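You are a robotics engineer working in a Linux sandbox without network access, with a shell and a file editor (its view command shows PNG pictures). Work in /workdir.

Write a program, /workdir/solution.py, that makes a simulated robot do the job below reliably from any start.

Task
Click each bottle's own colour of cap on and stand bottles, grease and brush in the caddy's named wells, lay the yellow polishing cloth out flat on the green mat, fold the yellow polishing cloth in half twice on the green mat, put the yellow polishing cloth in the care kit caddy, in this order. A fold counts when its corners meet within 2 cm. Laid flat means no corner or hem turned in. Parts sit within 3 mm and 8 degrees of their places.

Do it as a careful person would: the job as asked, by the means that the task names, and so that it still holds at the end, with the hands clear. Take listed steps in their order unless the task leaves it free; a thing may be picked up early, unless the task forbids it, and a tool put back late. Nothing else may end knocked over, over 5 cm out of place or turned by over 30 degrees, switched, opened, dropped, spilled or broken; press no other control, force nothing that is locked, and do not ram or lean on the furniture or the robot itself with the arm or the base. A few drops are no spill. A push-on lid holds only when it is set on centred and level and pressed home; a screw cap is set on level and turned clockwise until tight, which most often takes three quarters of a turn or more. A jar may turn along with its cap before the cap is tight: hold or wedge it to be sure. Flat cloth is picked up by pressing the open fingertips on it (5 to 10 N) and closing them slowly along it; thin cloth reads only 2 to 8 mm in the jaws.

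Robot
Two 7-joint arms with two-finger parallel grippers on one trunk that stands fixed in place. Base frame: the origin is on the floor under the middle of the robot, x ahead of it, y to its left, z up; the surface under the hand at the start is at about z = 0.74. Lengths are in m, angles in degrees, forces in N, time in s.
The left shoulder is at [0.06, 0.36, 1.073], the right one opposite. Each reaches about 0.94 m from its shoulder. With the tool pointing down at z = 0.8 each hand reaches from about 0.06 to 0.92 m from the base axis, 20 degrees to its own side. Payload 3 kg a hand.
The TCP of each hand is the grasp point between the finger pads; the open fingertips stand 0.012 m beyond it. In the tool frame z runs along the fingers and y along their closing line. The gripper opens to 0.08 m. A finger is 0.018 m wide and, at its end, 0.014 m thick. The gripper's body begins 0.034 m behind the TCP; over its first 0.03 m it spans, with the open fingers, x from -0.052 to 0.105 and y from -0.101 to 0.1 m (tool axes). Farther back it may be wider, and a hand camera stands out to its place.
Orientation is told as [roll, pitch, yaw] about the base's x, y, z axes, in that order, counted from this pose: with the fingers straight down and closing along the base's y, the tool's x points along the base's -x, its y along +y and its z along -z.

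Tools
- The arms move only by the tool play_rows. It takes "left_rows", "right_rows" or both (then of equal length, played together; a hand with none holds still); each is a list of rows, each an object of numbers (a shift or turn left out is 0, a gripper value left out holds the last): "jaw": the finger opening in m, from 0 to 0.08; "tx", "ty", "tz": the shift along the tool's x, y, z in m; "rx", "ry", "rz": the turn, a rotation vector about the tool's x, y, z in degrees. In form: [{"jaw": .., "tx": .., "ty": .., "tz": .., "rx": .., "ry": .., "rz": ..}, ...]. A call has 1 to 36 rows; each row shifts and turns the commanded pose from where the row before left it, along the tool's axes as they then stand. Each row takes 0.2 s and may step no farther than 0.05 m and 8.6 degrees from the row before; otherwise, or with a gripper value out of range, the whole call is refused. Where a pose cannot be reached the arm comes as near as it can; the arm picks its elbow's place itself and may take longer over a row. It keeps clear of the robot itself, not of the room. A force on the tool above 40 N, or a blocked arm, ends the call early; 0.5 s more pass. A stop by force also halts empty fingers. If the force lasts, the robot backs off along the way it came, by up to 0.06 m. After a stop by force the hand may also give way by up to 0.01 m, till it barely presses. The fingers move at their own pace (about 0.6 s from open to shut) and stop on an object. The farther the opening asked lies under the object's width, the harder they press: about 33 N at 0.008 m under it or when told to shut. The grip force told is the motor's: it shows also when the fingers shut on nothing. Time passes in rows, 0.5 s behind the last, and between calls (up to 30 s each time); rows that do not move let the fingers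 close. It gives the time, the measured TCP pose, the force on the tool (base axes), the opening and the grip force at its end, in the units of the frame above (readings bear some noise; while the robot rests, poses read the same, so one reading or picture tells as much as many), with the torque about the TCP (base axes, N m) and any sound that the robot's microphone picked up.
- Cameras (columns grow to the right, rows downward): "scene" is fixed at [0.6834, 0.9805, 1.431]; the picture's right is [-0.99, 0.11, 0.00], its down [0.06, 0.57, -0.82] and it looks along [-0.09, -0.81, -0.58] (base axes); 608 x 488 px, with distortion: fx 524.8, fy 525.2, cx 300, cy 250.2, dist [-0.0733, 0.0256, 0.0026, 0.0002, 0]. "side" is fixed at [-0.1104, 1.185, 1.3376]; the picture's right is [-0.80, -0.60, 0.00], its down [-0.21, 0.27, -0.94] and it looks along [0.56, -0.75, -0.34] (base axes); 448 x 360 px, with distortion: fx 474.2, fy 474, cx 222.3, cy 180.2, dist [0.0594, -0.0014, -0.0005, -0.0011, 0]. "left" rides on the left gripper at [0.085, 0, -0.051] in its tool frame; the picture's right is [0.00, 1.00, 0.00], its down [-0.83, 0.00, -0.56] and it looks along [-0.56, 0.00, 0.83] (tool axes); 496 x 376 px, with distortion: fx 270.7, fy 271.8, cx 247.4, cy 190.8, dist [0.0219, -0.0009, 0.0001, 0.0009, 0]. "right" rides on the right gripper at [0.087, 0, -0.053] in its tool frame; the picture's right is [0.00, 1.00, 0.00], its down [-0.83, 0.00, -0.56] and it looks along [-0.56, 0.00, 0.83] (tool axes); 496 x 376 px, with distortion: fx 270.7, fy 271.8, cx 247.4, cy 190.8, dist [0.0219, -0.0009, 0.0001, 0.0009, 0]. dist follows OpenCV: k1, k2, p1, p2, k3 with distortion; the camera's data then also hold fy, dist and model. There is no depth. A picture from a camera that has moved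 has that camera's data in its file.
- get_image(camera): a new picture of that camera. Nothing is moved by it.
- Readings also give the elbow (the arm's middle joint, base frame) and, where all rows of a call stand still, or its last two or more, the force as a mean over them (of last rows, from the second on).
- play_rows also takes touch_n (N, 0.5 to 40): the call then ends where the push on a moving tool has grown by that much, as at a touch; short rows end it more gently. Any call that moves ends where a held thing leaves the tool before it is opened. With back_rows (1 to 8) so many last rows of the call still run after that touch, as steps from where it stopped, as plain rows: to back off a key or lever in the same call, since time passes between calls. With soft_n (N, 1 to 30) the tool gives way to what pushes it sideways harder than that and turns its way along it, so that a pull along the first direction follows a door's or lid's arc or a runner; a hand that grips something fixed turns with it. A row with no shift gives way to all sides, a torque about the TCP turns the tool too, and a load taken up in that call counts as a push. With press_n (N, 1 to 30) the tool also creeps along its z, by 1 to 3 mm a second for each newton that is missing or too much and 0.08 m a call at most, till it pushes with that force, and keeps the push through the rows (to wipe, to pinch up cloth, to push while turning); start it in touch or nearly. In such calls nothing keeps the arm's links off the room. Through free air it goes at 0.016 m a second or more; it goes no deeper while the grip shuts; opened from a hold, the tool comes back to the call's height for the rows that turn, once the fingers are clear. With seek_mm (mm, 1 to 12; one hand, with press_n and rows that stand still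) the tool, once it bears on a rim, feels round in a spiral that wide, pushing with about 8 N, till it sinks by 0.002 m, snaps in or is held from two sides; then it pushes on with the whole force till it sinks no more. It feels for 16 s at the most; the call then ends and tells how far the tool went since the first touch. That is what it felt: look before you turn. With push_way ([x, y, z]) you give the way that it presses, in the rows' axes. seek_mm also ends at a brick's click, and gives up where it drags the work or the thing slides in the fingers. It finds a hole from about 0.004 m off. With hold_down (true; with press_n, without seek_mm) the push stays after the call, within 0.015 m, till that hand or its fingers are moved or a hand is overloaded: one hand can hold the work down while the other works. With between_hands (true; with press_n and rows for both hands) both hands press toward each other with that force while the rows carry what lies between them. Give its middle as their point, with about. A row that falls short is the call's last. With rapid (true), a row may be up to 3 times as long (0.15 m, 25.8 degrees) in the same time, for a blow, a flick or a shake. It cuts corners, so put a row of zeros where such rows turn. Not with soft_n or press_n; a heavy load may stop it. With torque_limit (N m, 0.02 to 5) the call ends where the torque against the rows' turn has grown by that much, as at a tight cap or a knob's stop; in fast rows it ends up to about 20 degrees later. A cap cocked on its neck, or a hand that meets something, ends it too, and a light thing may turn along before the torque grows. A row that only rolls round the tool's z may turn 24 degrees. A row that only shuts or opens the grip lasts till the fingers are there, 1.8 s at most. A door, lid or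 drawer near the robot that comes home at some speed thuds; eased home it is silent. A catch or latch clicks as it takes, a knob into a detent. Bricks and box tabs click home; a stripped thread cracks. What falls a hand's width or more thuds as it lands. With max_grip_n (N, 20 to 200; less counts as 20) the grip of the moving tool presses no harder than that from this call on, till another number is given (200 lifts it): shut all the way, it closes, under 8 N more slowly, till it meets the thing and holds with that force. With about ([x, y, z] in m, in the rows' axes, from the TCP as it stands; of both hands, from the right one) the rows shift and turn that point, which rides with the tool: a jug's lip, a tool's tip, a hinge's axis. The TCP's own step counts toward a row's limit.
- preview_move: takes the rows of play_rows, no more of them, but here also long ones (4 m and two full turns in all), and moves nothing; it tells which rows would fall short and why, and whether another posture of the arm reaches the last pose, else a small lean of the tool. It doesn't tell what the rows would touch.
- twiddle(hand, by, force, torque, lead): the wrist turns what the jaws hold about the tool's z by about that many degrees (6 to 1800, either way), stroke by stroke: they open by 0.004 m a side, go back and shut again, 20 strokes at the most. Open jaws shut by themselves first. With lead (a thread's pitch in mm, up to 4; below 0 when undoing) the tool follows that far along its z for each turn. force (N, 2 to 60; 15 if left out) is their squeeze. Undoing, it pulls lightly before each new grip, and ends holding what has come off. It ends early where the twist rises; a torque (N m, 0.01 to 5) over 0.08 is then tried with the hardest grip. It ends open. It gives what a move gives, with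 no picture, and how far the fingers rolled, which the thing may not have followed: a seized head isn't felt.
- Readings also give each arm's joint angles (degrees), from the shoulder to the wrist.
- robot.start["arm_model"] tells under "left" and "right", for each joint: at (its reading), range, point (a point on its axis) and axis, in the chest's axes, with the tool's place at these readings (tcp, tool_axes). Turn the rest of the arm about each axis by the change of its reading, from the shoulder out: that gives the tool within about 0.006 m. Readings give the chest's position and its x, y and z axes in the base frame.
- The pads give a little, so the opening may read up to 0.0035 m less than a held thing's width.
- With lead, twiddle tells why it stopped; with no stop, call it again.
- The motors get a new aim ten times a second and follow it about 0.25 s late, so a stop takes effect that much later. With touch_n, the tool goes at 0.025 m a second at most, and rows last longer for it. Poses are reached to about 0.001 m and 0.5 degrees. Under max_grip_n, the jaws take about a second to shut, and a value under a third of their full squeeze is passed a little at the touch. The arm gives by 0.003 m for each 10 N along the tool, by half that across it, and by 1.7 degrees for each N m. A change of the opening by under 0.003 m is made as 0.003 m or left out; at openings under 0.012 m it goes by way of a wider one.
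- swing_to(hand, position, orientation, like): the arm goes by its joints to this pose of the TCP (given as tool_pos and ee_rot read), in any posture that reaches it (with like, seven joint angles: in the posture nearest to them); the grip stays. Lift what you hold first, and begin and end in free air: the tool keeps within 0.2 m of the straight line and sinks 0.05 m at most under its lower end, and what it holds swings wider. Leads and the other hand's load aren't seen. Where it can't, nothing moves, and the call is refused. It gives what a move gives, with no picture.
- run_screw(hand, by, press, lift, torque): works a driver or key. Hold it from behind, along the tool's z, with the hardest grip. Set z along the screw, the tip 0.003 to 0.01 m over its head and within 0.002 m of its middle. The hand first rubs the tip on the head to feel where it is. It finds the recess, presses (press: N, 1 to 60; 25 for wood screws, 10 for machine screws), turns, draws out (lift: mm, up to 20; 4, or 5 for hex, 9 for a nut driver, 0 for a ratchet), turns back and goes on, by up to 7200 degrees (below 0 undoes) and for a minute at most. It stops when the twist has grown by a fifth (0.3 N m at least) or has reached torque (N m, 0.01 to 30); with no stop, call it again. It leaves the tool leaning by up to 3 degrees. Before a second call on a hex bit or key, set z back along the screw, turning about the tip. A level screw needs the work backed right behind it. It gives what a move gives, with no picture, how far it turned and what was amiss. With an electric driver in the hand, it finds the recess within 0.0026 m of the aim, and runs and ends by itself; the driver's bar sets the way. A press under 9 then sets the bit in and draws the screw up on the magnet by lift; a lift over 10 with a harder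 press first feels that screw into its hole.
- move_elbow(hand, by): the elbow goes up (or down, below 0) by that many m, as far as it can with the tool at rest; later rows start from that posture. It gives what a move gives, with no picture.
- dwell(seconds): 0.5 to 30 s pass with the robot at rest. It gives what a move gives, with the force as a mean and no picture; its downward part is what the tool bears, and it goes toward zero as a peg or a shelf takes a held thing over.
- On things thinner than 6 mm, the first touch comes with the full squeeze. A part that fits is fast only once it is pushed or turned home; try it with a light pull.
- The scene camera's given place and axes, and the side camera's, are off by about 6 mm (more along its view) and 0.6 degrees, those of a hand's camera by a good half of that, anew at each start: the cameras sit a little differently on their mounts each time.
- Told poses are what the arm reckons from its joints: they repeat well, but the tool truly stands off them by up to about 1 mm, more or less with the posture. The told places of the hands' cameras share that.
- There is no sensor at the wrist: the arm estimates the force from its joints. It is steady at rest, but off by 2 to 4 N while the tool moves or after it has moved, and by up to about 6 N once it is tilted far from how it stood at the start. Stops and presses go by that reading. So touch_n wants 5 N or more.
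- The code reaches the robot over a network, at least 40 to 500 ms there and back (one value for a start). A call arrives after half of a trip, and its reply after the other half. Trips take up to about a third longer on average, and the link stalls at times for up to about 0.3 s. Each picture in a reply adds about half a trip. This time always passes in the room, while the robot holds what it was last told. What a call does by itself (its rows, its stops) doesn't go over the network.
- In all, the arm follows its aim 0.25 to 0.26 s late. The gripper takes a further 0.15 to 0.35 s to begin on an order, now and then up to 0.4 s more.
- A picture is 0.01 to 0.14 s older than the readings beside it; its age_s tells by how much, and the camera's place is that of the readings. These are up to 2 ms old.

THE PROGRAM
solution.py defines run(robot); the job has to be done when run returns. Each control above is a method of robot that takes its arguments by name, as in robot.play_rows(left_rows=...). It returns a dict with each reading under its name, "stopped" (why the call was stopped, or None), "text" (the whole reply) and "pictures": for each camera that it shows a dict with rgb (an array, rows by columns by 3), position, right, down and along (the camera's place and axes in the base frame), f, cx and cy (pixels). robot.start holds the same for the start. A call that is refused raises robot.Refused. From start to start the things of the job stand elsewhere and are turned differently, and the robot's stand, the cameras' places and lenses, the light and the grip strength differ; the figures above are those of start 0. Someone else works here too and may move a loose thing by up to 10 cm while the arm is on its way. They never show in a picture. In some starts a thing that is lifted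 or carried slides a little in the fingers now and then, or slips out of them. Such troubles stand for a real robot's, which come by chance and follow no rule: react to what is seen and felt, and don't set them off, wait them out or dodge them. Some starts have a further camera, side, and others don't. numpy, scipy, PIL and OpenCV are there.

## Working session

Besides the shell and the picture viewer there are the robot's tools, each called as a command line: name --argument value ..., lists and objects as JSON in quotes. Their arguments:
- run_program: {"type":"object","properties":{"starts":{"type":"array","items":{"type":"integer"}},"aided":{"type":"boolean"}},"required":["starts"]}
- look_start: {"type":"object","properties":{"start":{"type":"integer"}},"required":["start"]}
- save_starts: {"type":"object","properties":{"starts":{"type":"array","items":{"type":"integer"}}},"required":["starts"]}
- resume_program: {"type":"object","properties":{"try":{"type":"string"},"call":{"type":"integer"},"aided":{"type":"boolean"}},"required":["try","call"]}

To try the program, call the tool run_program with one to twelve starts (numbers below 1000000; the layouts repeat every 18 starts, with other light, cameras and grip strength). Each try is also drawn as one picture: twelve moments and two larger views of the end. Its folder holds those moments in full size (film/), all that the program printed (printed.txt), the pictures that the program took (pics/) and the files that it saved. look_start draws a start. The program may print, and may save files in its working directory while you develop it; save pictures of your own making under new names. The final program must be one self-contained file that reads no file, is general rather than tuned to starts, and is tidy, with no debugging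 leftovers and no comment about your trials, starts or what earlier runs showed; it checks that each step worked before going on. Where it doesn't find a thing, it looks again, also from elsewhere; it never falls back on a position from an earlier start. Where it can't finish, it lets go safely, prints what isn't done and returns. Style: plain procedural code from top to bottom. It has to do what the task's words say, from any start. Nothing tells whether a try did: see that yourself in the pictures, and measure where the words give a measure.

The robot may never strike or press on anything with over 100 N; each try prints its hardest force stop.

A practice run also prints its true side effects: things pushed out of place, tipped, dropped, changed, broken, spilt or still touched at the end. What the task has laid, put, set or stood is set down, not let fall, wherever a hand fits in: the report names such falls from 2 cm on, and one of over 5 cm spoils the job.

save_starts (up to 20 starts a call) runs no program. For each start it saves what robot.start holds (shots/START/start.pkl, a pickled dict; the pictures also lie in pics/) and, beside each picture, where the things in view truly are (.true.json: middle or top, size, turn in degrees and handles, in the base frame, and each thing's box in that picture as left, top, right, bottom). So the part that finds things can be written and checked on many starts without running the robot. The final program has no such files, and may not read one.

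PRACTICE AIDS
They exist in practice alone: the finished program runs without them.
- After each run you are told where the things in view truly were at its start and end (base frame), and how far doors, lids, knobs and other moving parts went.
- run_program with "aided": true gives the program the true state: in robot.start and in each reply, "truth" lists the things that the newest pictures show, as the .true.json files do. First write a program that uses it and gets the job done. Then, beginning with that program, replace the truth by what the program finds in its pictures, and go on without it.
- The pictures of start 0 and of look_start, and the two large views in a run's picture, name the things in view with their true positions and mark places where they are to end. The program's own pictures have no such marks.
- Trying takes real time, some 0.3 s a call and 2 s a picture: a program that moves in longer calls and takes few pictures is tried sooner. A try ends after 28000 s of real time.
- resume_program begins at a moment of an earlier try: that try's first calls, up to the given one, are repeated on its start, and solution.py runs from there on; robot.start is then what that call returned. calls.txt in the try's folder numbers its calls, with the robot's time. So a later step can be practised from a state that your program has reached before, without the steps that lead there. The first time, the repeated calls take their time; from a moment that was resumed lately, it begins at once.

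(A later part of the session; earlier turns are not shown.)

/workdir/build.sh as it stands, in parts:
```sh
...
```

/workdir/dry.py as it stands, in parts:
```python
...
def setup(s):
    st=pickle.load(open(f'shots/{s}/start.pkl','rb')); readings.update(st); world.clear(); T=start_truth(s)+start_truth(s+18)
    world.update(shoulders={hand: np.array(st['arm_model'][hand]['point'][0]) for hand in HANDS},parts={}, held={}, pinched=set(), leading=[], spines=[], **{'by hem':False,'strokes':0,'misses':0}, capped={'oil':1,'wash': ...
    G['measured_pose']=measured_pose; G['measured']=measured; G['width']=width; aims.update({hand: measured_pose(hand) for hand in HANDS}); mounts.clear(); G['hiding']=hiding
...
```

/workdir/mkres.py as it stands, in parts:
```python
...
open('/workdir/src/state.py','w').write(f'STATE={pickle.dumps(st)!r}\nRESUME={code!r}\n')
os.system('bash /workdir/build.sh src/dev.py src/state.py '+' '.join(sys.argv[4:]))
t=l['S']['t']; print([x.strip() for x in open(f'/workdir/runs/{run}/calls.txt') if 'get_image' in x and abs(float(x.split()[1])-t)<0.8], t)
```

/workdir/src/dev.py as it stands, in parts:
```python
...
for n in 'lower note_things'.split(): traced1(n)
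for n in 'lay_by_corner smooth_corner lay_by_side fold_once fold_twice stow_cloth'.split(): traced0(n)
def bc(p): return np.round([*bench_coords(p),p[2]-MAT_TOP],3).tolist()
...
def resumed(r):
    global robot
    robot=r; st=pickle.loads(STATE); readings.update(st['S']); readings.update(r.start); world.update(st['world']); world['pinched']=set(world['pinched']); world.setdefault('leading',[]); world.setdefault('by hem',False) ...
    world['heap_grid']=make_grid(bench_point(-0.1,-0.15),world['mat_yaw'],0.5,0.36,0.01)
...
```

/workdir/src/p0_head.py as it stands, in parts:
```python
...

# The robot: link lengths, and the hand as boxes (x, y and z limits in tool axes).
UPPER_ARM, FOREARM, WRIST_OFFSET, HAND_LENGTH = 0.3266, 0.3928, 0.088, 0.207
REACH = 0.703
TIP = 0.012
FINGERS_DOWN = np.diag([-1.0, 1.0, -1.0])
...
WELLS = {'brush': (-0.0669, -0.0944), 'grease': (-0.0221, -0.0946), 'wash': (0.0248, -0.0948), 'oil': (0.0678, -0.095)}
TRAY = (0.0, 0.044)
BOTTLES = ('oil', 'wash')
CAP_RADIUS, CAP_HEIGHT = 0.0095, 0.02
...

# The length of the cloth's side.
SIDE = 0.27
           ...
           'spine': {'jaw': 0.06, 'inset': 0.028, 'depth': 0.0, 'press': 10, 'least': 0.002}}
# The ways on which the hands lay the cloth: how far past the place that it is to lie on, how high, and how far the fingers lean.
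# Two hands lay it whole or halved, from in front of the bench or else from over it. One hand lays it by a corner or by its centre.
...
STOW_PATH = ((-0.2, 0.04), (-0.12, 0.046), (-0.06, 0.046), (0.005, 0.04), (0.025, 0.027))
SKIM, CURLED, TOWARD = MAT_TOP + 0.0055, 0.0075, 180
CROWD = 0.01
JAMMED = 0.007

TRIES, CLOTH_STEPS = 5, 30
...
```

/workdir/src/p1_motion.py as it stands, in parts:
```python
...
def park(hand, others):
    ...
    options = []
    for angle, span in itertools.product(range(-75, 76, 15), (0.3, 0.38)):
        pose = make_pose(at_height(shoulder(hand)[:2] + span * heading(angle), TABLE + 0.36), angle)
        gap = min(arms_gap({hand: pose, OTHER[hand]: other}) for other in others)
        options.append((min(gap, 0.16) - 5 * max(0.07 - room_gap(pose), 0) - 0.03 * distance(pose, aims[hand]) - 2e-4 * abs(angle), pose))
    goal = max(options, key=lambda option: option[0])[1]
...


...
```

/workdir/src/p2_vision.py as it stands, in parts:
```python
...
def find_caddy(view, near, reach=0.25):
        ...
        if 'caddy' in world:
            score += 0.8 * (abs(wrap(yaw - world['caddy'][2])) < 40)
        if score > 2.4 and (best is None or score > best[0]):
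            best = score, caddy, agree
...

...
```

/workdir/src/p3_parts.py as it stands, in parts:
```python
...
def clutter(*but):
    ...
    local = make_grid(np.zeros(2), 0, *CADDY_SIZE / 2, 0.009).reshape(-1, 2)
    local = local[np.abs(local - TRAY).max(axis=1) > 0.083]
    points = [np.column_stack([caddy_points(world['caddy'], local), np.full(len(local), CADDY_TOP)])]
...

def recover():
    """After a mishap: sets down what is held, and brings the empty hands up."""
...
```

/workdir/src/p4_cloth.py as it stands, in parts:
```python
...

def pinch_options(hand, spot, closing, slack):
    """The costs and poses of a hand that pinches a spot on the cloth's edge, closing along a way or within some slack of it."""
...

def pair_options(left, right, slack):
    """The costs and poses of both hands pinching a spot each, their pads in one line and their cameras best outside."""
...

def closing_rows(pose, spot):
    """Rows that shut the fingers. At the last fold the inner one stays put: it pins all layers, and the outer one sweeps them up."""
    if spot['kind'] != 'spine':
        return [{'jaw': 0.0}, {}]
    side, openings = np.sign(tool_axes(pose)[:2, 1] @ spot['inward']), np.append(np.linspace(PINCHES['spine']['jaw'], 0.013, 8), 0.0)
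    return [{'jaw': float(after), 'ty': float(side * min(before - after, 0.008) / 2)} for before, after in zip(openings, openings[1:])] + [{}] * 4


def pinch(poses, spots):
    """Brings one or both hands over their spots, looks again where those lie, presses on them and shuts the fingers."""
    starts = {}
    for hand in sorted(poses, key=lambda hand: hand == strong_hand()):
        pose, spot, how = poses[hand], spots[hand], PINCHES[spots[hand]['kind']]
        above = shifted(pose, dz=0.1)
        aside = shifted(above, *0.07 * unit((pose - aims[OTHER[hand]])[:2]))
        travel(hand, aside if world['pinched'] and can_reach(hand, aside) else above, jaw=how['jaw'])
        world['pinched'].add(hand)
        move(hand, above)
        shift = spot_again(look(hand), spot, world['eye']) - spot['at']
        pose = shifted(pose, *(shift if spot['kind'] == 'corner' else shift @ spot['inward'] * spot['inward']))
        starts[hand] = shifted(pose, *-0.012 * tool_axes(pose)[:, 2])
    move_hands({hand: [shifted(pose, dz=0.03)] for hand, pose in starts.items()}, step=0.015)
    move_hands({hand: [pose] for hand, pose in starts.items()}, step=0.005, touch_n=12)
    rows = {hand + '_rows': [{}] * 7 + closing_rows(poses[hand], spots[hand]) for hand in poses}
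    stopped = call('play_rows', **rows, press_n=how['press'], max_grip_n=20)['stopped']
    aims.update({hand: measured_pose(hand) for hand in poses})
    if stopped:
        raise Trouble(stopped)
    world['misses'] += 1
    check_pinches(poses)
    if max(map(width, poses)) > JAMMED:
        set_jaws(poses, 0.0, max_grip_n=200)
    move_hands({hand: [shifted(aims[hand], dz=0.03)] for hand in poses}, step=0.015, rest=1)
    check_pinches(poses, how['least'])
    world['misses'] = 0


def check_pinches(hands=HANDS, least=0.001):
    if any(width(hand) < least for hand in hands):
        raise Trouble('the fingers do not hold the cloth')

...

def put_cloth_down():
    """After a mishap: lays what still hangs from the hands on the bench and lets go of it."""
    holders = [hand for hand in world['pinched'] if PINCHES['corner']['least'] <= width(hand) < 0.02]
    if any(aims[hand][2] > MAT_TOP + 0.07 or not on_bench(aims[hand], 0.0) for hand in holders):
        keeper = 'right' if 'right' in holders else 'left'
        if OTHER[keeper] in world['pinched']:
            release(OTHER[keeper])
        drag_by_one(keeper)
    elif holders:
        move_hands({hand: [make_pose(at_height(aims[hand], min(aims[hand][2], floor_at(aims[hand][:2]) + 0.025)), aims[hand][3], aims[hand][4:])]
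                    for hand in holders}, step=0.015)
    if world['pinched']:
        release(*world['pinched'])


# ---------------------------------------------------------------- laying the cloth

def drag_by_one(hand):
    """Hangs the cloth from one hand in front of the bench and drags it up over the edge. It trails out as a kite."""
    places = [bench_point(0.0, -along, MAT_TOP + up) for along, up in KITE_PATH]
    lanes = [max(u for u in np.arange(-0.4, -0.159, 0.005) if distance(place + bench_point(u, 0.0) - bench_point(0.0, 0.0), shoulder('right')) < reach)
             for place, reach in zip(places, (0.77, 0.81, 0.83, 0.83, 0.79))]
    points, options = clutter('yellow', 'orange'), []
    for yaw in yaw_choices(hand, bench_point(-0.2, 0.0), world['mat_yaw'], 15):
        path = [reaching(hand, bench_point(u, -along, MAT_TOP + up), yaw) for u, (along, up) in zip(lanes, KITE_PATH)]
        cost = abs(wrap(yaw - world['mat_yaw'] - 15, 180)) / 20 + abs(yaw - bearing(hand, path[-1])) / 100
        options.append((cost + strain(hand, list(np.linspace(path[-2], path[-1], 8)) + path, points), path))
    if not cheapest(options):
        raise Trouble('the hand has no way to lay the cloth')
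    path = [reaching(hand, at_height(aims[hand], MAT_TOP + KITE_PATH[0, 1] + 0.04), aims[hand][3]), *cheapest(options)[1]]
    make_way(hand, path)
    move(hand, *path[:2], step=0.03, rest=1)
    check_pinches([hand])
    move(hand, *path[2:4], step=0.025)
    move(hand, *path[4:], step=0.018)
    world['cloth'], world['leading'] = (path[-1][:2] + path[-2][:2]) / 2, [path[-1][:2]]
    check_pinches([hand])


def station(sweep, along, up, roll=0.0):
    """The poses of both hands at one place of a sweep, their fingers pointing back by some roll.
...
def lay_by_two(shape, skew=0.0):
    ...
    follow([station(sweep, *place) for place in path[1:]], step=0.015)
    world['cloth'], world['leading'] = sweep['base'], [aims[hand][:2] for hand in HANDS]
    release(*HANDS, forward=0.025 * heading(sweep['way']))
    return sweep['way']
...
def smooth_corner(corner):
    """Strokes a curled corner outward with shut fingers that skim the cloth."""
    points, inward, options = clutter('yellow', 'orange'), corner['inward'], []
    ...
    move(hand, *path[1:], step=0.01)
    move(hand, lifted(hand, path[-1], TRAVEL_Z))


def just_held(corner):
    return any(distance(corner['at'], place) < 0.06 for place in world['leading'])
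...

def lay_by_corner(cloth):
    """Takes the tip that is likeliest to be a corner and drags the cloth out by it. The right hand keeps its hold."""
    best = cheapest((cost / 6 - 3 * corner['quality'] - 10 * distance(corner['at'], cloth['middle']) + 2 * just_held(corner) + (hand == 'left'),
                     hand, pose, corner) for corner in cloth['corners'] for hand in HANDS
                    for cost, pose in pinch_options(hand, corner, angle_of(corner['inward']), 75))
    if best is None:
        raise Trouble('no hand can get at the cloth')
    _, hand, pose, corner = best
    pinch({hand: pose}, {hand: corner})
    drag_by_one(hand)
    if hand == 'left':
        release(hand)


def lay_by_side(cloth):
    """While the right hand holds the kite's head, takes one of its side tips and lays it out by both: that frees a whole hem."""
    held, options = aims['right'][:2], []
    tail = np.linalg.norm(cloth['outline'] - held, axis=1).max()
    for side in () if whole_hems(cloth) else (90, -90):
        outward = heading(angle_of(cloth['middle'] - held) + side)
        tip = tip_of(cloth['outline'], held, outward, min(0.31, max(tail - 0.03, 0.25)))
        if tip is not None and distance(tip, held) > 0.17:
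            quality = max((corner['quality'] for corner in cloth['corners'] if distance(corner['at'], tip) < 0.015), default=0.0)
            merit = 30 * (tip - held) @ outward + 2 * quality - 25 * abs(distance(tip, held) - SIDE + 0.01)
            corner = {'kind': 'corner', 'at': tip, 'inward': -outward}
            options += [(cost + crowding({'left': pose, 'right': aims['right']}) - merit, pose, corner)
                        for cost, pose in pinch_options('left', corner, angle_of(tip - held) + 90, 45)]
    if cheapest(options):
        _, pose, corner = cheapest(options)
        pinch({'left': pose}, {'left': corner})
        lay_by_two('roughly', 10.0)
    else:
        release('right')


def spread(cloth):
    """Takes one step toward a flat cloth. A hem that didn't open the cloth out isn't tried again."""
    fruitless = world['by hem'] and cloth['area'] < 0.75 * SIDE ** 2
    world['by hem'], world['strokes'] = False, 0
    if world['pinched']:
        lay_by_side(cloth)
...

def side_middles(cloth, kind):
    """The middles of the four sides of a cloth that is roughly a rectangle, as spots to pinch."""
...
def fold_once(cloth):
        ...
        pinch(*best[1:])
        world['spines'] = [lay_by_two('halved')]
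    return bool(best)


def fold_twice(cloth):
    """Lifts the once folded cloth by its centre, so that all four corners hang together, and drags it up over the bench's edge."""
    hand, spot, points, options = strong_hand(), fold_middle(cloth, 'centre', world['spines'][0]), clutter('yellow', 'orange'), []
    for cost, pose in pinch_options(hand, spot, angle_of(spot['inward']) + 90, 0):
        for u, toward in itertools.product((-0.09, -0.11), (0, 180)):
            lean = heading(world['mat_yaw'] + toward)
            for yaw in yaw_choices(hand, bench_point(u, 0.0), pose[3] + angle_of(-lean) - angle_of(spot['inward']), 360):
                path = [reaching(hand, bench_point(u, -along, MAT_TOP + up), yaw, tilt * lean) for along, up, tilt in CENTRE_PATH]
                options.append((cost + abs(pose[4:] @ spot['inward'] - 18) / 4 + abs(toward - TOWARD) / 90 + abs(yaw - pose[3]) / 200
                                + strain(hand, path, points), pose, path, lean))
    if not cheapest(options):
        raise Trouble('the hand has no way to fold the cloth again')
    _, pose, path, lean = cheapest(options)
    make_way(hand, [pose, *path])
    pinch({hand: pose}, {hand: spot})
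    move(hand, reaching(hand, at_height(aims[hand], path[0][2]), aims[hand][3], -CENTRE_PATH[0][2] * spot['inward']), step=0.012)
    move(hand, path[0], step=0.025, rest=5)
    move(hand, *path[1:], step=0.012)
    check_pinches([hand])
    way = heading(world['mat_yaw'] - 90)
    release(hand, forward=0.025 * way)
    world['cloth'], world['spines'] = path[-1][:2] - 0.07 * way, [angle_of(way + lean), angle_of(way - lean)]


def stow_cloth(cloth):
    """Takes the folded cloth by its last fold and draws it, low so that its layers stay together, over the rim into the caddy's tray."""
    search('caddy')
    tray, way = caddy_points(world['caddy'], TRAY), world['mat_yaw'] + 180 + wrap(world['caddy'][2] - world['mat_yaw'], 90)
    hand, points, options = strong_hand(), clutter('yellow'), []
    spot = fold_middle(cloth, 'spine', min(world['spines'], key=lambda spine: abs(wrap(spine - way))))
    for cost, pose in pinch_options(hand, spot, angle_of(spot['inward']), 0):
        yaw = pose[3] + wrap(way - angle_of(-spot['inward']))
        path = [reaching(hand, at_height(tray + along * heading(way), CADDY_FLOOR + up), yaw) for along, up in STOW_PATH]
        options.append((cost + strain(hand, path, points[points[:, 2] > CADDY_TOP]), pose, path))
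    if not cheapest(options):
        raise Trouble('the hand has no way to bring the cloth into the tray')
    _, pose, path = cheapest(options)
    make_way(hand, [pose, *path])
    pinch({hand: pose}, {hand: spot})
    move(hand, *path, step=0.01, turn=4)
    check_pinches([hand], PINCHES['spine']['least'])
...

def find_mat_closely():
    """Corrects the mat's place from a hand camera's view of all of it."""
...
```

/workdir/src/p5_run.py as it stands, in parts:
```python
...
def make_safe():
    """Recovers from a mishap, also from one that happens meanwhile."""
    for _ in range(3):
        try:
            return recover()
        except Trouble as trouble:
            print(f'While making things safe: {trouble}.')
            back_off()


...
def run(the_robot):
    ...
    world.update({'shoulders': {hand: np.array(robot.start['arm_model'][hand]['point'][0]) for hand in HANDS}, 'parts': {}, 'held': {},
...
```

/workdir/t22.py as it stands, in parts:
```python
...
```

```bash
cd /workdir && cp -r src src_bak9 && python3 - <<'E'
import re
def sub(path, old, new, count=1):
    s=open(path).read()
    assert s.count(old)>=1, (path, old[:60])
    open(path,'w').write(s.replace(old,new,count))
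H,M,V,P,C,R=['src/%s.py'%n for n in('p0_head','p1_motion','p2_vision','p3_parts','p4_cloth','p5_run')]
# ---- head
s=open(H).read()
a=s.index("# The length of the cloth's side."); b=s.index("# The ways on which the hands lay")
s=s[:a]+'''# The length of the cloth's side, and the least and the most that its outline measures after one and after two good folds.
SIDE = 0.27
FOLDED = {1: ((0.27, 0.132), (0.29, 0.15)), 2: ((0.135, 0.128), (0.151, 0.151))}
# How the cloth is pinched: at a corner, well inside its edge, at the middle of a hem, at the middle of its first fold, and by its
# second fold. For each the opening, how far in from the cloth's edge and then along the closing line, the push, the least that it
# reads in the jaws, and whether the inner finger stays put while the outer one sweeps the edge up.
PINCHES = {'corner': {'jaw': 0.032, 'inset': 0.0105, 'depth': 0.003, 'press': 8, 'least': 0.001, 'sweep': True},
           'body': {'jaw': 0.04, 'inset': 0.045, 'depth': 0.0, 'press': 8, 'least': 0.001, 'sweep': False},
           'hem': {'jaw': 0.044, 'inset': 0.012, 'depth': 0.0, 'press': 8, 'least': 0.001, 'sweep': False},
           'centre': {'jaw': 0.044, 'inset': 0.014, 'depth': 0.0, 'press': 8, 'least': 0.0029, 'sweep': False},
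           'spine': {'jaw': 0.06, 'inset': 0.028, 'depth': 0.0, 'press': 10, 'least': 0.002, 'sweep': True}}
'''+s[b:]
s=s.replace('''SKIM, CURLED, TOWARD = MAT_TOP + 0.0055, 0.0075, 180
CROWD = 0.01
JAMMED = 0.007
''','''# The height at which fingertips just brush flat cloth, and how far the outline falls short of a corner that is curled.
SKIM, CURLED = MAT_TOP + 0.0055, 0.0075
# A pinch that reads more than this has jammed on the way. The arms keep at least this much room between them.
JAMMED, CROWD = 0.007, 0.01
''')
s=s.replace("TRAY = (0.0, 0.044)\n","TRAY, TRAY_HALF = (0.0, 0.044), 0.083\n")
open(H,'w').write(s)
sub(P,"max(axis=1) > 0.083]","max(axis=1) > TRAY_HALF]")
# ---- parking
sub(M,"itertools.product(range(-75, 76, 15), (0.3, 0.38))","itertools.product(range(-75, 76, 15), (0.3, 0.38, 0.5))")
sub(M,"min(gap, 0.16)","min(gap, 0.22)")
# ---- caddy
sub(V,"            score += 0.8 * (abs(wrap(yaw - world['caddy'][2])) < 40)\n","            score += (abs(wrap(yaw - world['caddy'][2])) < 40) * (0.9 if distance(caddy, world['caddy']) < 0.015 else 0.3)\n")
# ---- cloth
s=open(C).read()
a=s.index("def pinch_options"); b=s.index("def pair_options")
s=s[:a]+'''def misses_at(spot):
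    return sum(distance(spot['at'], place) < 0.03 for place in world['missed'])


def pinch_for(spot):
    """How a spot is pinched: with the fingers wider apart and farther on the cloth after each miss there."""
    how, misses = PINCHES[spot['kind']], misses_at(spot)
    return {**how, 'jaw': min(how['jaw'] + 0.01 * misses, 0.08), 'inset': how['inset'] + 0.005 * misses,
            'least': how['least'] if misses < 2 else 0.001}


def pinch_options(hand, spot, closing, slack):
    """The costs and poses of a hand that pinches a spot on the cloth's edge, closing along a way or within some slack of it."""
    if distance(spot['at'], shoulder(hand)) > 0.9 or misses_at(spot) > (1 if spot['kind'] == 'corner' else 2):
        return []
    points, inward, how, options = clutter('yellow', 'orange'), angle_of(spot['inward']), pinch_for(spot), []
    for turn in range(-slack, slack + 1, 15):
        askew = wrap(closing + turn - inward, 180)
        way, bias = heading(inward + askew), np.clip(askew, -45, 45) * (spot['kind'] == 'corner')
        point = spot['at'] + how['inset'] * heading(inward - 0.5 * bias) + how['depth'] * way
        cost = abs(turn) / 20 + max(abs(askew) - 50, 0) / 10 + 40 * brushing(point + np.outer([-0.1, 0.1], way), TIP).max()
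        if all(on_firm_ground(place) for place in point + np.outer([-0.5, 0, 0.5], how['jaw'] * way)):
            options += [(cost + more, pose) for more, pose in poses_at(
                hand, at_height(point, floor_at(point) + TIP), closing + turn + np.array([-90, 90]), how['jaw'], points, range(-30, 31, 6))]
    return options


def on_firm_ground(place):
    """Whether a fingertip at a place has the bench or the tray's floor under it, and can't catch the caddy's walls."""
    local = caddy_coords(place)
    return on_bench(place, 0.006) and ((np.abs(local) > CADDY_SIZE / 2 + 0.016).any() or (np.abs(local - TRAY) < TRAY_HALF - 0.016).all())


'''+s[b:]
a=s.index("def closing_rows"); b=s.index("def check_pinches")
s=s[:a]+'''def closing_rows(pose, spot):
    """Rows that shut the fingers. In a sweep the inner one stays put and pins all layers."""
    how = pinch_for(spot)
    if not how['sweep']:
        return [{'jaw': 0.0}, {}]
    side = np.sign(tool_axes(pose)[:2, 1] @ spot['inward'])
    openings = np.append(np.linspace(how['jaw'], 0.013, int((how['jaw'] - 0.013) / 0.006) + 1), 0.0)
    return [{'jaw': float(after), 'ty': float(side * min(before - after, 0.008) / 2)} for before, after in zip(openings, openings[1:])] + [{}] * 4


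def pinch(poses, spots):
    """Brings one or both hands over their spots, looks again where those lie, presses on them and shuts the fingers."""
    starts, hows = {}, {hand: pinch_for(spot) for hand, spot in spots.items()}
    for hand in sorted(poses, key=lambda hand: hand == strong_hand()):
        pose, spot = poses[hand], spots[hand]
        above = shifted(pose, dz=0.1)
        aside = shifted(above, *0.07 * unit((pose - aims[OTHER[hand]])[:2]))
        travel(hand, aside if world['pinched'] and can_reach(hand, aside) else above, jaw=hows[hand]['jaw'])
        world['pinched'].add(hand)
        move(hand, above)
        shift = spot_again(look(hand), spot, world['eye']) - spot['at']
        pose = shifted(pose, *(shift if spot['kind'] == 'corner' else shift @ spot['inward'] * spot['inward']))
        starts[hand] = shifted(pose, *-0.012 * tool_axes(pose)[:, 2])
    move_hands({hand: [shifted(pose, dz=0.03)] for hand, pose in starts.items()}, step=0.015)
    move_hands({hand: [pose] for hand, pose in starts.items()}, step=0.005, touch_n=12)
    rows = {hand: [{}] * 7 + closing_rows(poses[hand], spots[hand]) for hand in poses}
    rows = {hand + '_rows': own + [{}] * (max(map(len, rows.values())) - len(own)) for hand, own in rows.items()}
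    stopped = call('play_rows', **rows, press_n=max(how['press'] for how in hows.values()), max_grip_n=20)['stopped']
    aims.update({hand: measured_pose(hand) for hand in poses})
    if not stopped and min(map(width, poses)) >= EMPTY:
        if max(map(width, poses)) > JAMMED:
            set_jaws(poses, 0.0, max_grip_n=200)
        move_hands({hand: [shifted(aims[hand], dz=0.03)] for hand in poses}, step=0.015, rest=1)
    missed = [spots[hand]['at'] for hand in poses if stopped or width(hand) < hows[hand]['least']]
    world['missed'] = world['missed'] + missed if missed else []
    if missed:
        raise Trouble(stopped or 'the fingers did not get hold of the cloth')


'''+s[b:]
s=s.replace("def check_pinches(hands=HANDS, least=0.001):","def check_pinches(hands=HANDS, least=EMPTY):")
s=s.replace("'least': how['least'] if misses < 2 else 0.001}","'least': how['least'] if misses < 2 else EMPTY}")
a=s.index("def put_cloth_down"); b=s.index("def station")
s=s[:a]+'''def put_cloth_down():
    """After a mishap: lays what still hangs from the hands on the bench and lets go of it."""
    holders = [hand for hand in world['pinched'] if EMPTY <= width(hand) < 0.012]
    if any(aims[hand][2] > MAT_TOP + 0.07 or not on_bench(aims[hand], 0.012) for hand in holders):
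        keeper = 'right' if 'right' in holders else 'left'
        if OTHER[keeper] in world['pinched']:
            release(OTHER[keeper])
        drag_by_one(keeper, turning=not world['stuck'])
    elif holders:
        move_hands({hand: [make_pose(at_height(aims[hand], min(aims[hand][2], floor_at(aims[hand][:2]) + 0.025)), aims[hand][3], aims[hand][4:])]
                    for hand in holders}, step=0.015)
    if world['pinched']:
        release(*world['pinched'])


# ---------------------------------------------------------------- laying the cloth

def kite_plan(hand, turning):
    """The poses in which a hand drags the cloth up over the bench's edge, in the right hand's reach and as far as it can."""
    points, options = clutter('yellow', 'orange'), []
    for short in (0.0, 0.06, 0.12):
        places = KITE_PATH - np.outer(KITE_PATH[:, 0] > 0, [short, 0.0])
        lanes = [max(u for u in np.arange(-0.4, -0.159, 0.005) if distance(bench_point(u, -along), shoulder('right')) < reach)
                 for (along, _), reach in zip(places, (0.77, 0.81, 0.83, 0.83, 0.79))]
        for yaw in yaw_choices(hand, bench_point(-0.2, 0.0), world['mat_yaw'], 15):
            path = [reaching(hand, bench_point(u, -along, MAT_TOP + up), yaw) for u, (along, up) in zip(lanes, places)]
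            cost = abs(wrap(yaw - world['mat_yaw'] - 15, 180)) / 20 + abs(yaw - bearing(hand, path[-1])) / 100 if turning else abs(yaw - aims[hand][3])
            options.append((cost + strain(hand, list(np.linspace(path[-2], path[-1], 8)) + path, points), path))
        if cheapest(options):
            return cheapest(options)[1]
    raise Trouble('the hand has no way to lay the cloth')


def drag_by_one(hand, turning=True):
    """Hangs the cloth from one hand in front of the bench and drags it up over the edge. It trails out as a kite."""
    path = [reaching(hand, at_height(aims[hand], MAT_TOP + KITE_PATH[0, 1] + 0.04), aims[hand][3]), *kite_plan(hand, turning)]
    make_way(hand, path)
    move(hand, *path[:2], step=0.03, rest=1)
    check_pinches([hand])
    move(hand, *path[2:4], step=0.025)
    move(hand, *path[4:], step=0.018)
    world['cloth'], world['leading'] = (path[-1][:2] + path[-2][:2]) / 2, [path[-1][:2]]
    check_pinches([hand])


'''+s[b:]
a=s.index("def lay_by_corner"); b=s.index("def side_middles")
s=s[:a]+'''def lay_by_corner(cloth):
    """Takes the tip that is likeliest to be a corner, or else any part of the cloth, and drags it out. The right hand keeps its hold."""
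    inside = [{'kind': 'body', 'at': tip, 'inward': unit(cloth['middle'] - tip), 'quality': 0.0}
              for angle in range(0, 360, 45) for tip in [tip_of(cloth['outline'], cloth['middle'], heading(angle), 1.0)]]
    for spots in (cloth['corners'], inside):
        best = cheapest((cost / 6 - 3 * spot['quality'] - 10 * distance(spot['at'], cloth['middle']) + 2 * just_held(spot) + (hand == 'left'),
                         hand, pose, spot) for spot in spots for hand in HANDS
                        for cost, pose in pinch_options(hand, spot, angle_of(spot['inward']), 75))
        if best:
            _, hand, pose, spot = best
            pinch({hand: pose}, {hand: spot})
            drag_by_one(hand)
            if hand == 'left':
                release(hand)
            return
    raise Trouble('no hand can get at the cloth')


def take_head(cloth):
    """The right hand takes the head of the kite that the left one has laid. Tells whether it can."""
    way = heading(world['mat_yaw'] - 90)
    head = {'kind': 'corner', 'at': tip_of(cloth['outline'], world['leading'][0], way, 0.06), 'inward': -way}
    best = head['at'] is not None and cheapest(pinch_options('right', head, world['mat_yaw'] + 105, 30))
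    if best:
        pinch({'right': best[1]}, {'right': head})
    return bool(best)


def lay_by_side(cloth):
    """While the right hand holds the kite's head, takes one of its side tips and lays it out by both: that frees a whole hem."""
    held, options = aims['right'][:2], []
    tail = np.linalg.norm(cloth['outline'] - held, axis=1).max()
    for side in (90, -90):
        outward = heading(angle_of(cloth['middle'] - held) + side)
        tip = tip_of(cloth['outline'], held, outward, min(0.31, max(tail - 0.03, 0.25)))
        if tip is not None and distance(tip, held) > 0.17:
            quality = max((corner['quality'] for corner in cloth['corners'] if distance(corner['at'], tip) < 0.015), default=0.0)
            merit = 30 * (tip - held) @ outward + 2 * quality - 25 * abs(distance(tip, held) - SIDE + 0.01)
            corner = {'kind': 'corner', 'at': tip, 'inward': -outward}
            options += [(cost + crowding({'left': pose, 'right': aims['right']}) - merit, pose, corner)
                        for cost, pose in pinch_options('left', corner, angle_of(tip - held) + 90, 45)]
    if cheapest(options):
        _, pose, corner = cheapest(options)
        pinch({'left': pose}, {'left': corner})
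        lay_by_two('roughly', 10.0)
    else:
        release('right')
        world['leading'] *= 2


def spread(cloth):
    """Takes one step toward a flat cloth. A hem that didn't open the cloth out isn't tried again."""
    fruitless = world['by hem'] and cloth['area'] < 0.75 * SIDE ** 2
    world['by hem'], world['strokes'], world['spines'] = False, 0, []
    if world['pinched']:
        lay_by_side(cloth)
    elif not fruitless and lay_by_hem(cloth):
        world['by hem'] = True
    elif len(world['leading']) != 1 or not take_head(cloth):
        lay_by_corner(cloth)


# ---------------------------------------------------------------- folding and stowing the cloth

def is_folded(cloth, folds):
    """Whether the outline is the full rectangle that so many good folds leave."""
    (least, most), size = FOLDED[folds], np.array(rectangle(cloth['outline'])[2:])
    return (least < size).all() and (size < most).all() and cloth['area'] > 0.84 * size.prod()


'''+s[b:]
a=s.index("def fold_twice"); b=s.index("def find_mat_closely")
s=s[:a]+'''def fold_twice(cloth):
    """Lifts the once folded cloth by its centre, so that all four corners hang together, and drags it up over the bench's edge.

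    It comes to lie with its second fold on the caddy's side. Tells whether the hand can do that.
    """
    hand, spot, points, options = strong_hand(), fold_middle(cloth, 'centre', world['spines'][0]), clutter('yellow', 'orange'), []
    lean, way = heading(world['mat_yaw']), heading(world['mat_yaw'] - 90)
    for (cost, pose), u in itertools.product(pinch_options(hand, spot, angle_of(spot['inward']) + 90, 0), (-0.09, -0.11)):
        for yaw in yaw_choices(hand, bench_point(u, 0.0), pose[3] + angle_of(-lean) - angle_of(spot['inward']), 360):
            path = [reaching(hand, bench_point(u, -along, MAT_TOP + up), yaw, tilt * lean) for along, up, tilt in CENTRE_PATH]
            options.append((cost + abs(pose[4:] @ spot['inward'] - 18) / 4 + abs(yaw - pose[3]) / 200 + strain(hand, path, points), pose, path))
    if not cheapest(options):
        return False
    _, pose, path = cheapest(options)
    make_way(hand, [pose, *path])
    pinch({hand: pose}, {hand: spot})
    move(hand, reaching(hand, at_height(aims[hand], path[0][2]), aims[hand][3], -CENTRE_PATH[0][2] * spot['inward']), step=0.012)
    move(hand, path[0], step=0.025, rest=5)
    move(hand, *path[1:], step=0.012)
    check_pinches([hand])
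    release(hand, forward=0.025 * way)
    world['cloth'], world['spines'] = path[-1][:2] - 0.07 * way, [angle_of(way + lean), angle_of(way - lean)]
    return True


def stow_cloth(cloth):
    """Takes the folded cloth by its last fold and draws it, low so that its layers stay together, over the rim into the caddy's tray.

    Tells whether the hand can do that.
    """
    search('caddy')
    tray, way = caddy_points(world['caddy'], TRAY), world['mat_yaw'] + 180 + wrap(world['caddy'][2] - world['mat_yaw'], 90)
    hand, spot, points, options = strong_hand(), fold_middle(cloth, 'spine', world['spines'][1]), clutter('yellow'), []
    for cost, pose in pinch_options(hand, spot, angle_of(spot['inward']), 0):
        yaw = pose[3] + wrap(way - angle_of(-spot['inward']))
        path = [reaching(hand, at_height(tray + along * heading(way), CADDY_FLOOR + up), yaw) for along, up in STOW_PATH]
        options.append((cost + strain(hand, path, points[points[:, 2] > CADDY_TOP]), pose, path))
    if floor_at(cloth['middle']) == CADDY_FLOOR or not cheapest(options):
        return False
    _, pose, path = cheapest(options)
    make_way(hand, [pose, *path])
    pinch({hand: pose}, {hand: spot})
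    move(hand, *path, step=0.01, turn=4)
    check_pinches([hand], PINCHES['spine']['least'])
    release(hand, forward=0.028 * heading(way))
    world['cloth'], world['spines'] = tray, [spine + path[0][3] - pose[3] for spine in world['spines']]
    return True


def in_tray(cloth):
    return (np.abs(caddy_coords(cloth['outline']) - TRAY) < 0.095).all()


def smooth(cloth):
    """Smooths the curled corners of a cloth that lies open. Tells whether the hands can do that."""
    world['strokes'] += 1
    return world['strokes'] <= 2 and all(smooth_corner(corner) for corner in curled_corners(cloth))


def cloth_step():
    """Looks at the cloth and does what it calls for next; where that can't be done, spreads it anew. Tells whether the job is done."""
    folds = len(world['spines'])
    cloth = see_cloth(0.3 if folds == 2 else 0.4)
    if folds and not is_folded(cloth, folds):
        print('The fold is not good enough; the cloth is spread out again.')
        step = None
    elif folds == 2 and in_tray(cloth):
        return True
    elif folds:
        step = fold_twice if folds == 1 else stow_cloth
    elif world['pinched'] or not lies_open(cloth):
        step = None
    else:
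        step = smooth if curled_corners(cloth) else fold_once
    if not (step and step(cloth)):
        spread(cloth)
    return False


'''+s[b:]
s=s.replace('''    """Strokes a curled corner outward with shut fingers that skim the cloth."""''','''    """Strokes a curled corner outward with shut fingers that skim the cloth. Tells whether a hand can do that."""''')
s=s.replace('''    if not cheapest(options):
        raise Trouble('no hand can smooth the corner')
''','''    if not cheapest(options):
        return False
''')
s=s.replace('''    move(hand, lifted(hand, path[-1], TRAVEL_Z))

''','''    move(hand, lifted(hand, path[-1], TRAVEL_Z))
    return True

''')
s=s.replace('''        world['spines'] = [lay_by_two('halved')]
''','''        world['spines'], world['leading'] = [lay_by_two('halved')], []
''')
open(C,'w').write(s)
sub(H,"# A pinch that reads more than this has jammed on the way. The arms keep at least this much room between them.\nJAMMED, CROWD = 0.007, 0.01\n",
 "# Shut fingers read less than the first with no cloth between them, and more than the second where they have jammed on the way.\nEMPTY, JAMMED = 0.001, 0.007\n")
sub(H,"REACH = 0.703\n","REACH, CROWD = 0.703, 0.01\n")
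sub(H,"# The robot: link lengths, and the hand as boxes","# The robot: link lengths, the wrist's reach, the least room between the arms, and the hand as boxes")
sub(R,'''    for _ in range(3):
        try:
            return recover()
        except Trouble as trouble:
            print(f'While making things safe: {trouble}.')
            back_off()
''','''    for attempt in range(4):
        try:
            return recover(turning=not attempt)
        except Trouble as trouble:
            print(f'While making things safe: {trouble}.')
            back_off()
    if world['pinched']:
        set_jaws(world['pinched'], 0.03)
        world['pinched'].clear()
''')
sub(R,"'misses': 0,","'missed': [],")
sub(P,"def recover():","def recover(turning):")
sub(P,"    put_cloth_down()\n","    put_cloth_down(turning)\n")
sub(C,"def put_cloth_down():","def put_cloth_down(turning):")
sub(C,"drag_by_one(keeper, turning=not world['stuck'])","drag_by_one(keeper, turning)")
sub('src/dev.py',"world.setdefault('misses',0)","world.setdefault('missed',[])")
sub('src/dev.py',"'lay_by_corner smooth_corner","'lay_by_corner take_head smooth_corner")
sub('src/dev.py',"TRIES=3","")
sub('dry.py',"'misses':0","'missed':[]")
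E
grep -n "misses\b" src/p*.py | head -20
```

```text
src/p2_vision.py:209:    def misses(unknown):
src/p2_vision.py:214:    fit = least_squares(misses, np.concatenate([np.zeros(6), caddy * [1000, 1000, 1]]), loss='soft_l1', f_scale=0.4)
src/p4_cloth.py:43:    how, misses = PINCHES[spot['kind']], misses_at(spot)
src/p4_cloth.py:44:    return {**how, 'jaw': min(how['jaw'] + 0.01 * misses, 0.08), 'inset': how['inset'] + 0.005 * misses,
src/p4_cloth.py:45:            'least': how['least'] if misses < 2 else EMPTY}
```

```bash
cd /workdir && cat > ed.py <<'E'
H,M,V,P,C,R,D=['src/%s.py'%n for n in('p0_head','p1_motion','p2_vision','p3_parts','p4_cloth','p5_run','dev')]
def sub(path, old, new, count=1):
    s=open(path).read()
    assert s.count(old)>=1, (path, old[:60])
    open(path,'w').write(s.replace(old,new,count))
def between(path,a,b,new):
    s=open(path).read(); i=s.index(a); j=s.index(b,i+1) if b else len(s); open(path,'w').write(s[:i]+new+s[j:])
E
python3 - <<'E'
from ed import *
sub(C,"        release('right')\n        world['leading'] *= 2\n","        release('right')\n")
between(C,"def spread(","# ---------------------------------------------------------------- folding",'''def spread(cloth):
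    """Takes one step toward a flat cloth. A hem that didn't open the cloth out isn't tried again."""
    world['strokes'], world['spines'] = 0, []
    if world['pinched']:
        lay_by_side(cloth)
        world['laid by'] = 'side'
    elif (world['laid by'] != 'hem' or cloth['area'] > 0.75 * SIDE ** 2) and lay_by_hem(cloth):
        world['laid by'] = 'hem'
    elif world['laid by'] != 'corner' or not take_head(cloth):
        lay_by_corner(cloth)


''')
sub(C,"    world['cloth'], world['leading'] = (path[-1][:2] + path[-2][:2]) / 2, [path[-1][:2]]\n","    note_laid((path[-1][:2] + path[-2][:2]) / 2, [path[-1][:2]], 'corner')\n")
sub(C,"    world['cloth'], world['leading'] = sweep['base'], [aims[hand][:2] for hand in HANDS]\n","    note_laid(sweep['base'], [aims[hand][:2] for hand in HANDS if shape != 'halved'])\n")
sub(C,"        world['spines'], world['leading'] = [lay_by_two('halved')], []\n","        world['spines'] = [lay_by_two('halved')]\n")
sub(C,"    world['cloth'], world['spines'] = path[-1][:2] - 0.07 * way, [angle_of(way + lean), angle_of(way - lean)]\n","    note_laid(path[-1][:2] - 0.07 * way)\n    world['spines'] = [angle_of(way + lean), angle_of(way - lean)]\n")
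sub(C,"    world['cloth'], world['spines'] = tray, [spine + path[0][3] - pose[3] for spine in world['spines']]\n","    note_laid(tray)\n    world['spines'] = [spine + path[0][3] - pose[3] for spine in world['spines']]\n")
sub(C,"def kite_plan(",'''def note_laid(middle, leading=(), by=None):
    """Keeps where the cloth now lies, where the hands let go of it, and by what they held it."""
    world.update({'cloth': middle, 'leading': list(leading), 'laid by': by, 'missed': []})


def kite_plan(''')
sub(C,"    world['missed'] = world['missed'] + missed if missed else []\n","    world['missed'] += missed\n")
sub(C,"    if not stopped and min(map(width, poses)) >= EMPTY:\n","    if not stopped and all(width(hand) >= hows[hand]['least'] for hand in poses):\n")
sub(R,"'by hem': False","'laid by': None")
sub(D,"world.setdefault('by hem',False)","world.setdefault('laid by',None)")
sub('dry.py',"'by hem':False","'laid by':None")
sub('t22.py',"world['by hem']","world['laid by']")
sub('t22.py',"a=HELD[strong_hand()]+[0,-0.03]; CL[0]=polygon(ccw([a,a+[0.103,0.103],a+[0,0.206],a+[-0.103,0.103]])); print('  stow',np.round(np.array(world['spines'])-world['mat_yaw'])); cloth_step(); print('    ',show(strong_hand()))",
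"""a=HELD[strong_hand()]+[0,-0.03]; CL[0]=polygon(ccw([a,a+[0.103,0.103],a+[0,0.206],a+[-0.103,0.103]])); print('  stow',np.round(np.array(world['spines'])-world['mat_yaw'])); cloth_step(); print('    ',show(strong_hand()))
        CL[0]=polygon(ccw([bench_coords(caddy_points(world['caddy'],np.array(TRAY)+0.078*np.array(q))) for q in((1,1),(1,-1),(-1,-1),(-1,1))])); print('  out of tray'); cloth_step(); print('    ',show('left'),show('right'),world['pinched'])
        if not world['pinched']:
            a=bench_coords(world['leading'][0])+[0,-0.01]; CL[0]=polygon(ccw([a,a+[0.1,0.25],a+[0,0.33],a+[-0.1,0.25]])); cloth_step(); print('   head',show('right'),world['pinched'])""")
E
cat > src/exp8.py <<'E'

TMAX=1100; RNG=[None]; VAR={}
FOLDED[2]=((0.135,0.128),(0.16,0.16))
def pick_var(n):
    if RNG[0] is None: RNG[0]=np.random.default_rng(int(1e6*abs(world['mat'][0]+world['mat'][1])))
    return int(RNG[0].integers(n))
_lbh=lay_by_hem
def lay_by_hem(cloth):
    VAR['P']=pick_var(3); VAR['R']=pick_var(2)
    keep=dict(PINCHES['corner']); PINCHES['corner'].update([{'jaw':0.04,'depth':0.0,'sweep':False},{},{'jaw':0.021,'depth':0.0095,'sweep':False}][VAR['P']])
    try: return _lbh(cloth)
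    finally: PINCHES['corner'].update(keep); VAR.clear()
_p2=pinch
def pinch(*a):
    if VAR: say('hem P%d R%d'%(VAR['P'],VAR['R']))
    return _p2(*a)
_rel=release
def release(*hands,forward=(0.0,0.0)):
    if not VAR.get('R') or not np.any(forward): return _rel(*hands,forward=forward)
    move_hands({h:[skimming(aims[h],SKIM)] for h in hands},step=0.005); return _rel(*hands,forward=0.033*unit(np.array(forward)))
_cs=cloth_step
def cloth_step():
    done=_cs()
    if done: say('DONE t%.0f'%readings['t'])
    if done and readings['t']<800: say('AGAIN'); world['spines']=[]; return False
    return done
E
time python3 t22.py ABCDE 2>&1 | cut -c1-170
```

```text
== A
     pinch ['r(-0.410,-0.212,0.784 y-2 l0)']
  laid l(0.010,0.674,1.100 y15 l0) r(-0.215,-0.140,0.770 y15 l1) ['right']
     pinch ['l(-0.263,0.131,0.784 y-77 l0)']
     plan base [-0.073  0.024] way -90 line -170 span 0.275 L[0. 6.] R[180.   0.] gap 0.032 lean [17, 7] 0.5s
  side l(0.053,-0.094,0.900 y-170 l25) r(-0.212,-0.159,0.900 y10 l5) []
     pinch ['l(0.096,0.080,0.786 y-190 l0)', 'r(-0.153,0.123,0.788 y5 l18)']
     plan base [-0.081  0.   ] way -90 line -180 span 0.253 L[ 0. 24.] R[180.  12.] gap 0.032 lean [25, 12] 0.7s
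  hem hem
     pinch ['l(0.046,0.130,0.787 y-180 l6)', 'r(-0.209,0.130,0.787 y0 l6)']
     plan base [-0.08  0.  ] way -90 line -180 span 0.255 L[ 0. 24.] R[180.  12.] gap 0.033 lean [25, 12] 0.7s
  relay True
  fold1 True 0
     pinch ['l(0.045,-0.001,0.786 y-180 l0)', 'r(-0.206,0.001,0.787 y-0 l6)']
     plan base [-0.083  0.   ] way -90 line -180 span 0.250 L[0. 0.] R[180.  18.] gap 0.034 lean [0, 18] 0.6s
  fold2
     pinch ['l(-0.083,-0.025,0.788 y-90 l18)']
     l(-0.111,-0.065,0.900 y0 l25)
  stow [ -45. -135.]
     pinch ['l(-0.121,0.001,0.786 y-45 l0)']
     l(-0.471,0.052,0.900 y-90 l0)
  out of tray
The fold is not good enough; the cloth is spread out again.
     pinch ['r(-0.372,0.098,0.788 y-45 l0)']
     l(0.010,0.674,1.100 y15 l0) r(-0.215,-0.140,0.770 y15 l1) {'right'}
  time 9.6
== B
     pinch ['r(-0.410,-0.212,0.784 y-2 l0)']
  laid l(0.010,0.574,1.100 y15 l0) r(-0.200,-0.140,0.770 y15 l1) ['right']
     pinch ['l(-0.095,0.114,0.786 y-115 l0)']
     plan base [-0.073  0.024] way -90 line -170 span 0.275 L[0. 6.] R[180.   0.] gap 0.025 lean [6, 15] 0.7s
  side l(0.067,-0.111,0.900 y-170 l6) r(-0.208,-0.160,0.900 y10 l0) []
     pinch ['l(0.096,0.080,0.786 y-190 l0)', 'r(-0.153,0.124,0.789 y170 l30)']
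     plan base [-0.109 -0.004] way -74 line -180 span 0.254 L[0. 6.] R[360.  24.] gap 0.033 lean [6, 24] 0.6s
  hem hem
     pinch ['l(-0.269,0.083,0.784 y-74 l0)', 'r(-0.199,-0.162,0.787 y106 l6)']
     plan base [-0.081  0.   ] way -90 line -180 span 0.254 L[ 0. 24.] R[180.   0.] gap 0.013 lean [24, 15] 0.7s
  relay True
  fold1 True 0
     pinch ['l(0.044,-0.001,0.787 y-180 l6)', 'r(-0.206,0.001,0.787 y-0 l6)']
     plan base [-0.083  0.   ] way -90 line -180 span 0.250 L[0. 6.] R[180.  24.] gap 0.040 lean [6, 24] 0.5s
  fold2
     pinch ['l(-0.083,-0.025,0.788 y-90 l18)']
     l(-0.111,-0.065,0.900 y0 l25)
  stow [ -45. -135.]
     pinch ['l(-0.121,0.001,0.786 y-45 l0)']
     l(-0.471,0.052,0.900 y-90 l0)
  out of tray
The fold is not good enough; the cloth is spread out again.
     pinch ['r(-0.464,0.098,0.788 y45 l0)']
     l(0.010,0.574,1.100 y15 l0) r(-0.200,-0.140,0.770 y15 l1) {'right'}
  time 10.1
== C
     pinch ['r(-0.410,-0.212,0.784 y-2 l0)']
  laid l(-0.089,0.695,1.100 y30 l0) r(-0.250,-0.140,0.770 y180 l1) ['right']
     pinch ['l(-0.145,0.114,0.786 y-115 l0)']
     plan base [-0.073  0.024] way -90 line -170 span 0.275 L[0. 0.] R[360.   0.] gap 0.048 lean [3, 29] 0.8s
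  side l(0.058,-0.108,0.900 y-170 l8) r(-0.222,-0.159,0.900 y190 l16) []
     pinch ['l(0.067,-0.076,0.787 y-170 l6)', 'r(-0.199,-0.128,0.788 y-5 l18)']
     plan base [-0.073 -0.   ] way -90 line -180 span 0.271 L[0. 6.] R[180.   0.] gap 0.032 lean [7, 29] 0.8s
  hem hem
     pinch ['l(0.055,0.130,0.786 y-180 l0)', 'r(-0.201,0.130,0.789 y180 l30)']
     plan base [-0.08  0.  ] way -90 line -180 span 0.256 L[0. 0.] R[360.   0.] gap 0.026 lean [2, 29] 0.7s
  relay True
  fold1 True 0
     pinch ['l(0.045,-0.001,0.786 y-180 l0)', 'r(-0.206,0.001,0.788 y-0 l18)']
     plan base [-0.083  0.   ] way -90 line -180 span 0.251 L[0. 0.] R[180.   6.] gap 0.031 lean [0, 30] 0.6s
  fold2
     pinch ['l(-0.083,-0.025,0.788 y-90 l18)']
     l(-0.111,-0.065,0.900 y0 l25)
  stow [ -45. -135.]
     pinch ['l(-0.121,0.001,0.786 y-45 l0)']
     l(-0.471,0.052,0.900 y-90 l0)
  out of tray
The fold is not good enough; the cloth is spread out again.
     pinch ['r(-0.464,0.098,0.788 y45 l0)']
     l(-0.089,0.695,1.100 y30 l0) r(-0.250,-0.140,0.770 y180 l1) {'right'}
  time 9.9
== D
     pinch ['r(-0.410,-0.212,0.784 y-2 l0)']
  laid l(0.010,0.624,1.100 y15 l0) r(-0.205,-0.140,0.770 y15 l1) ['right']
     pinch ['l(-0.088,0.109,0.786 y-118 l0)']
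     plan base [-0.073  0.024] way -90 line -170 span 0.275 L[0. 6.] R[180.   0.] gap 0.027 lean [6, 10] 0.7s
  side l(0.061,-0.104,0.900 y-170 l10) r(-0.210,-0.160,0.900 y10 l2) []
     pinch ['l(0.096,0.080,0.786 y-190 l0)', 'r(-0.153,0.124,0.788 y-10 l24)']
     plan base [-0.081 -0.   ] way -90 line -180 span 0.253 L[ 0. 18.] R[180.   0.] gap 0.012 lean [18, 10] 0.7s
     ['lay_by_two', 'follow'] ['left', 'right'] arms 0.001 room 0.047 over 0.000 l(0.045,0.220,1.032 y-180 l18) r(-0.208,0.220,1.032 y0 l10)
  hem hem
     pinch ['l(0.046,0.130,0.787 y-180 l12)', 'r(-0.209,0.130,0.787 y0 l6)']
     plan base [-0.08  0.  ] way -90 line -180 span 0.255 L[ 0. 18.] R[180.   0.] gap 0.012 lean [18, 10] 0.7s
     ['lay_by_two', 'follow'] ['left', 'right'] arms 0.012 room 0.061 over 0.000 l(0.047,0.220,1.032 y-180 l18) r(-0.208,0.220,1.032 y0 l10)
  relay True
  fold1 True 0
     pinch ['l(0.045,-0.001,0.786 y-180 l0)', 'r(-0.206,0.001,0.787 y-0 l6)']
     plan base [-0.083  0.   ] way -90 line -180 span 0.250 L[0. 0.] R[180.  24.] gap 0.041 lean [0, 24] 0.6s
  fold2
     pinch ['l(-0.083,-0.025,0.788 y-90 l18)']
     l(-0.111,-0.065,0.900 y0 l25)
  stow [ -45. -135.]
     pinch ['l(-0.121,0.001,0.786 y-45 l0)']
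     l(-0.472,0.051,0.900 y-90 l0)
  out of tray
The fold is not good enough; the cloth is spread out again.
     pinch ['r(-0.465,0.097,0.788 y45 l0)']
     l(0.010,0.624,1.100 y15 l0) r(-0.205,-0.140,0.770 y15 l1) {'right'}
  time 10.2
== E
     pinch ['r(-0.410,-0.212,0.785 y-2 l6)']
  laid l(-0.343,0.640,1.100 y15 l0) r(-0.160,-0.140,0.770 y15 l0) ['right']
     pinch ['l(-0.252,0.119,0.784 y-68 l0)']
     no plan
     plan base [-0.074  0.006] way -0 line -90 span 0.275 L[0. 0.] R[0. 0.] gap 0.107 lean [23, 0] 1.8s
  side l(0.022,0.153,0.900 y-90 l25) r(0.061,-0.131,0.900 y-90 l0) []
     pinch ['l(0.024,0.151,0.788 y-60 l24)', 'r(0.031,-0.121,0.786 y90 l0)']
     no plan
     plan base [-0.074  0.006] way -0 line -90 span 0.272 L[0. 6.] R[180.   0.] gap 0.143 lean [23, 0] 1.7s
  hem hem
     pinch ['l(-0.204,0.133,0.786 y-90 l0)', 'r(-0.204,-0.121,0.786 y90 l0)']
     no plan
     plan base [-0.074  0.018] way -0 line -90 span 0.255 L[0. 0.] R[180.   0.] gap 0.105 lean [22, 0] 1.9s
  relay True
  fold1 True 0
     pinch ['l(-0.073,0.143,0.786 y-90 l0)', 'r(-0.075,-0.107,0.786 y90 l0)']
     no plan
     plan base [-0.146  0.018] way -0 line -90 span 0.250 L[0. 0.] R[180.   0.] gap 0.100 lean [30, 30] 1.9s
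  fold2
     pinch ['r(-0.081,0.018,0.788 y0 l18)']
     r(-0.111,-0.065,0.900 y0 l25)
  stow [ -45. -135.]
     pinch ['r(-0.122,0.002,0.786 y135 l0)']
     r(-0.471,0.051,0.900 y90 l0)
  out of tray
The fold is not good enough; the cloth is spread out again.
     pinch ['r(-0.464,0.097,0.788 y45 l0)']
     l(-0.210,0.542,1.100 y0 l0) r(-0.160,-0.140,0.770 y15 l0) {'right'}
  time 16.7
real	0m58.259s
user	0m59.115s
sys	0m0.248s
```

```bash
cd /workdir && python3 - <<'E'
from off import *
ims=[]
for s in (4,7,13):
    st=pickle.load(open(f'shots/{s}/start.pkl','rb'))
    ims+=[cv2.resize(st['pictures'][c]['rgb'],(400,320)) for c in ('scene','left')]
sheet(ims,4)
E
bash build.sh src/dev.py src/exp8.py
```

```text
(no output)
```

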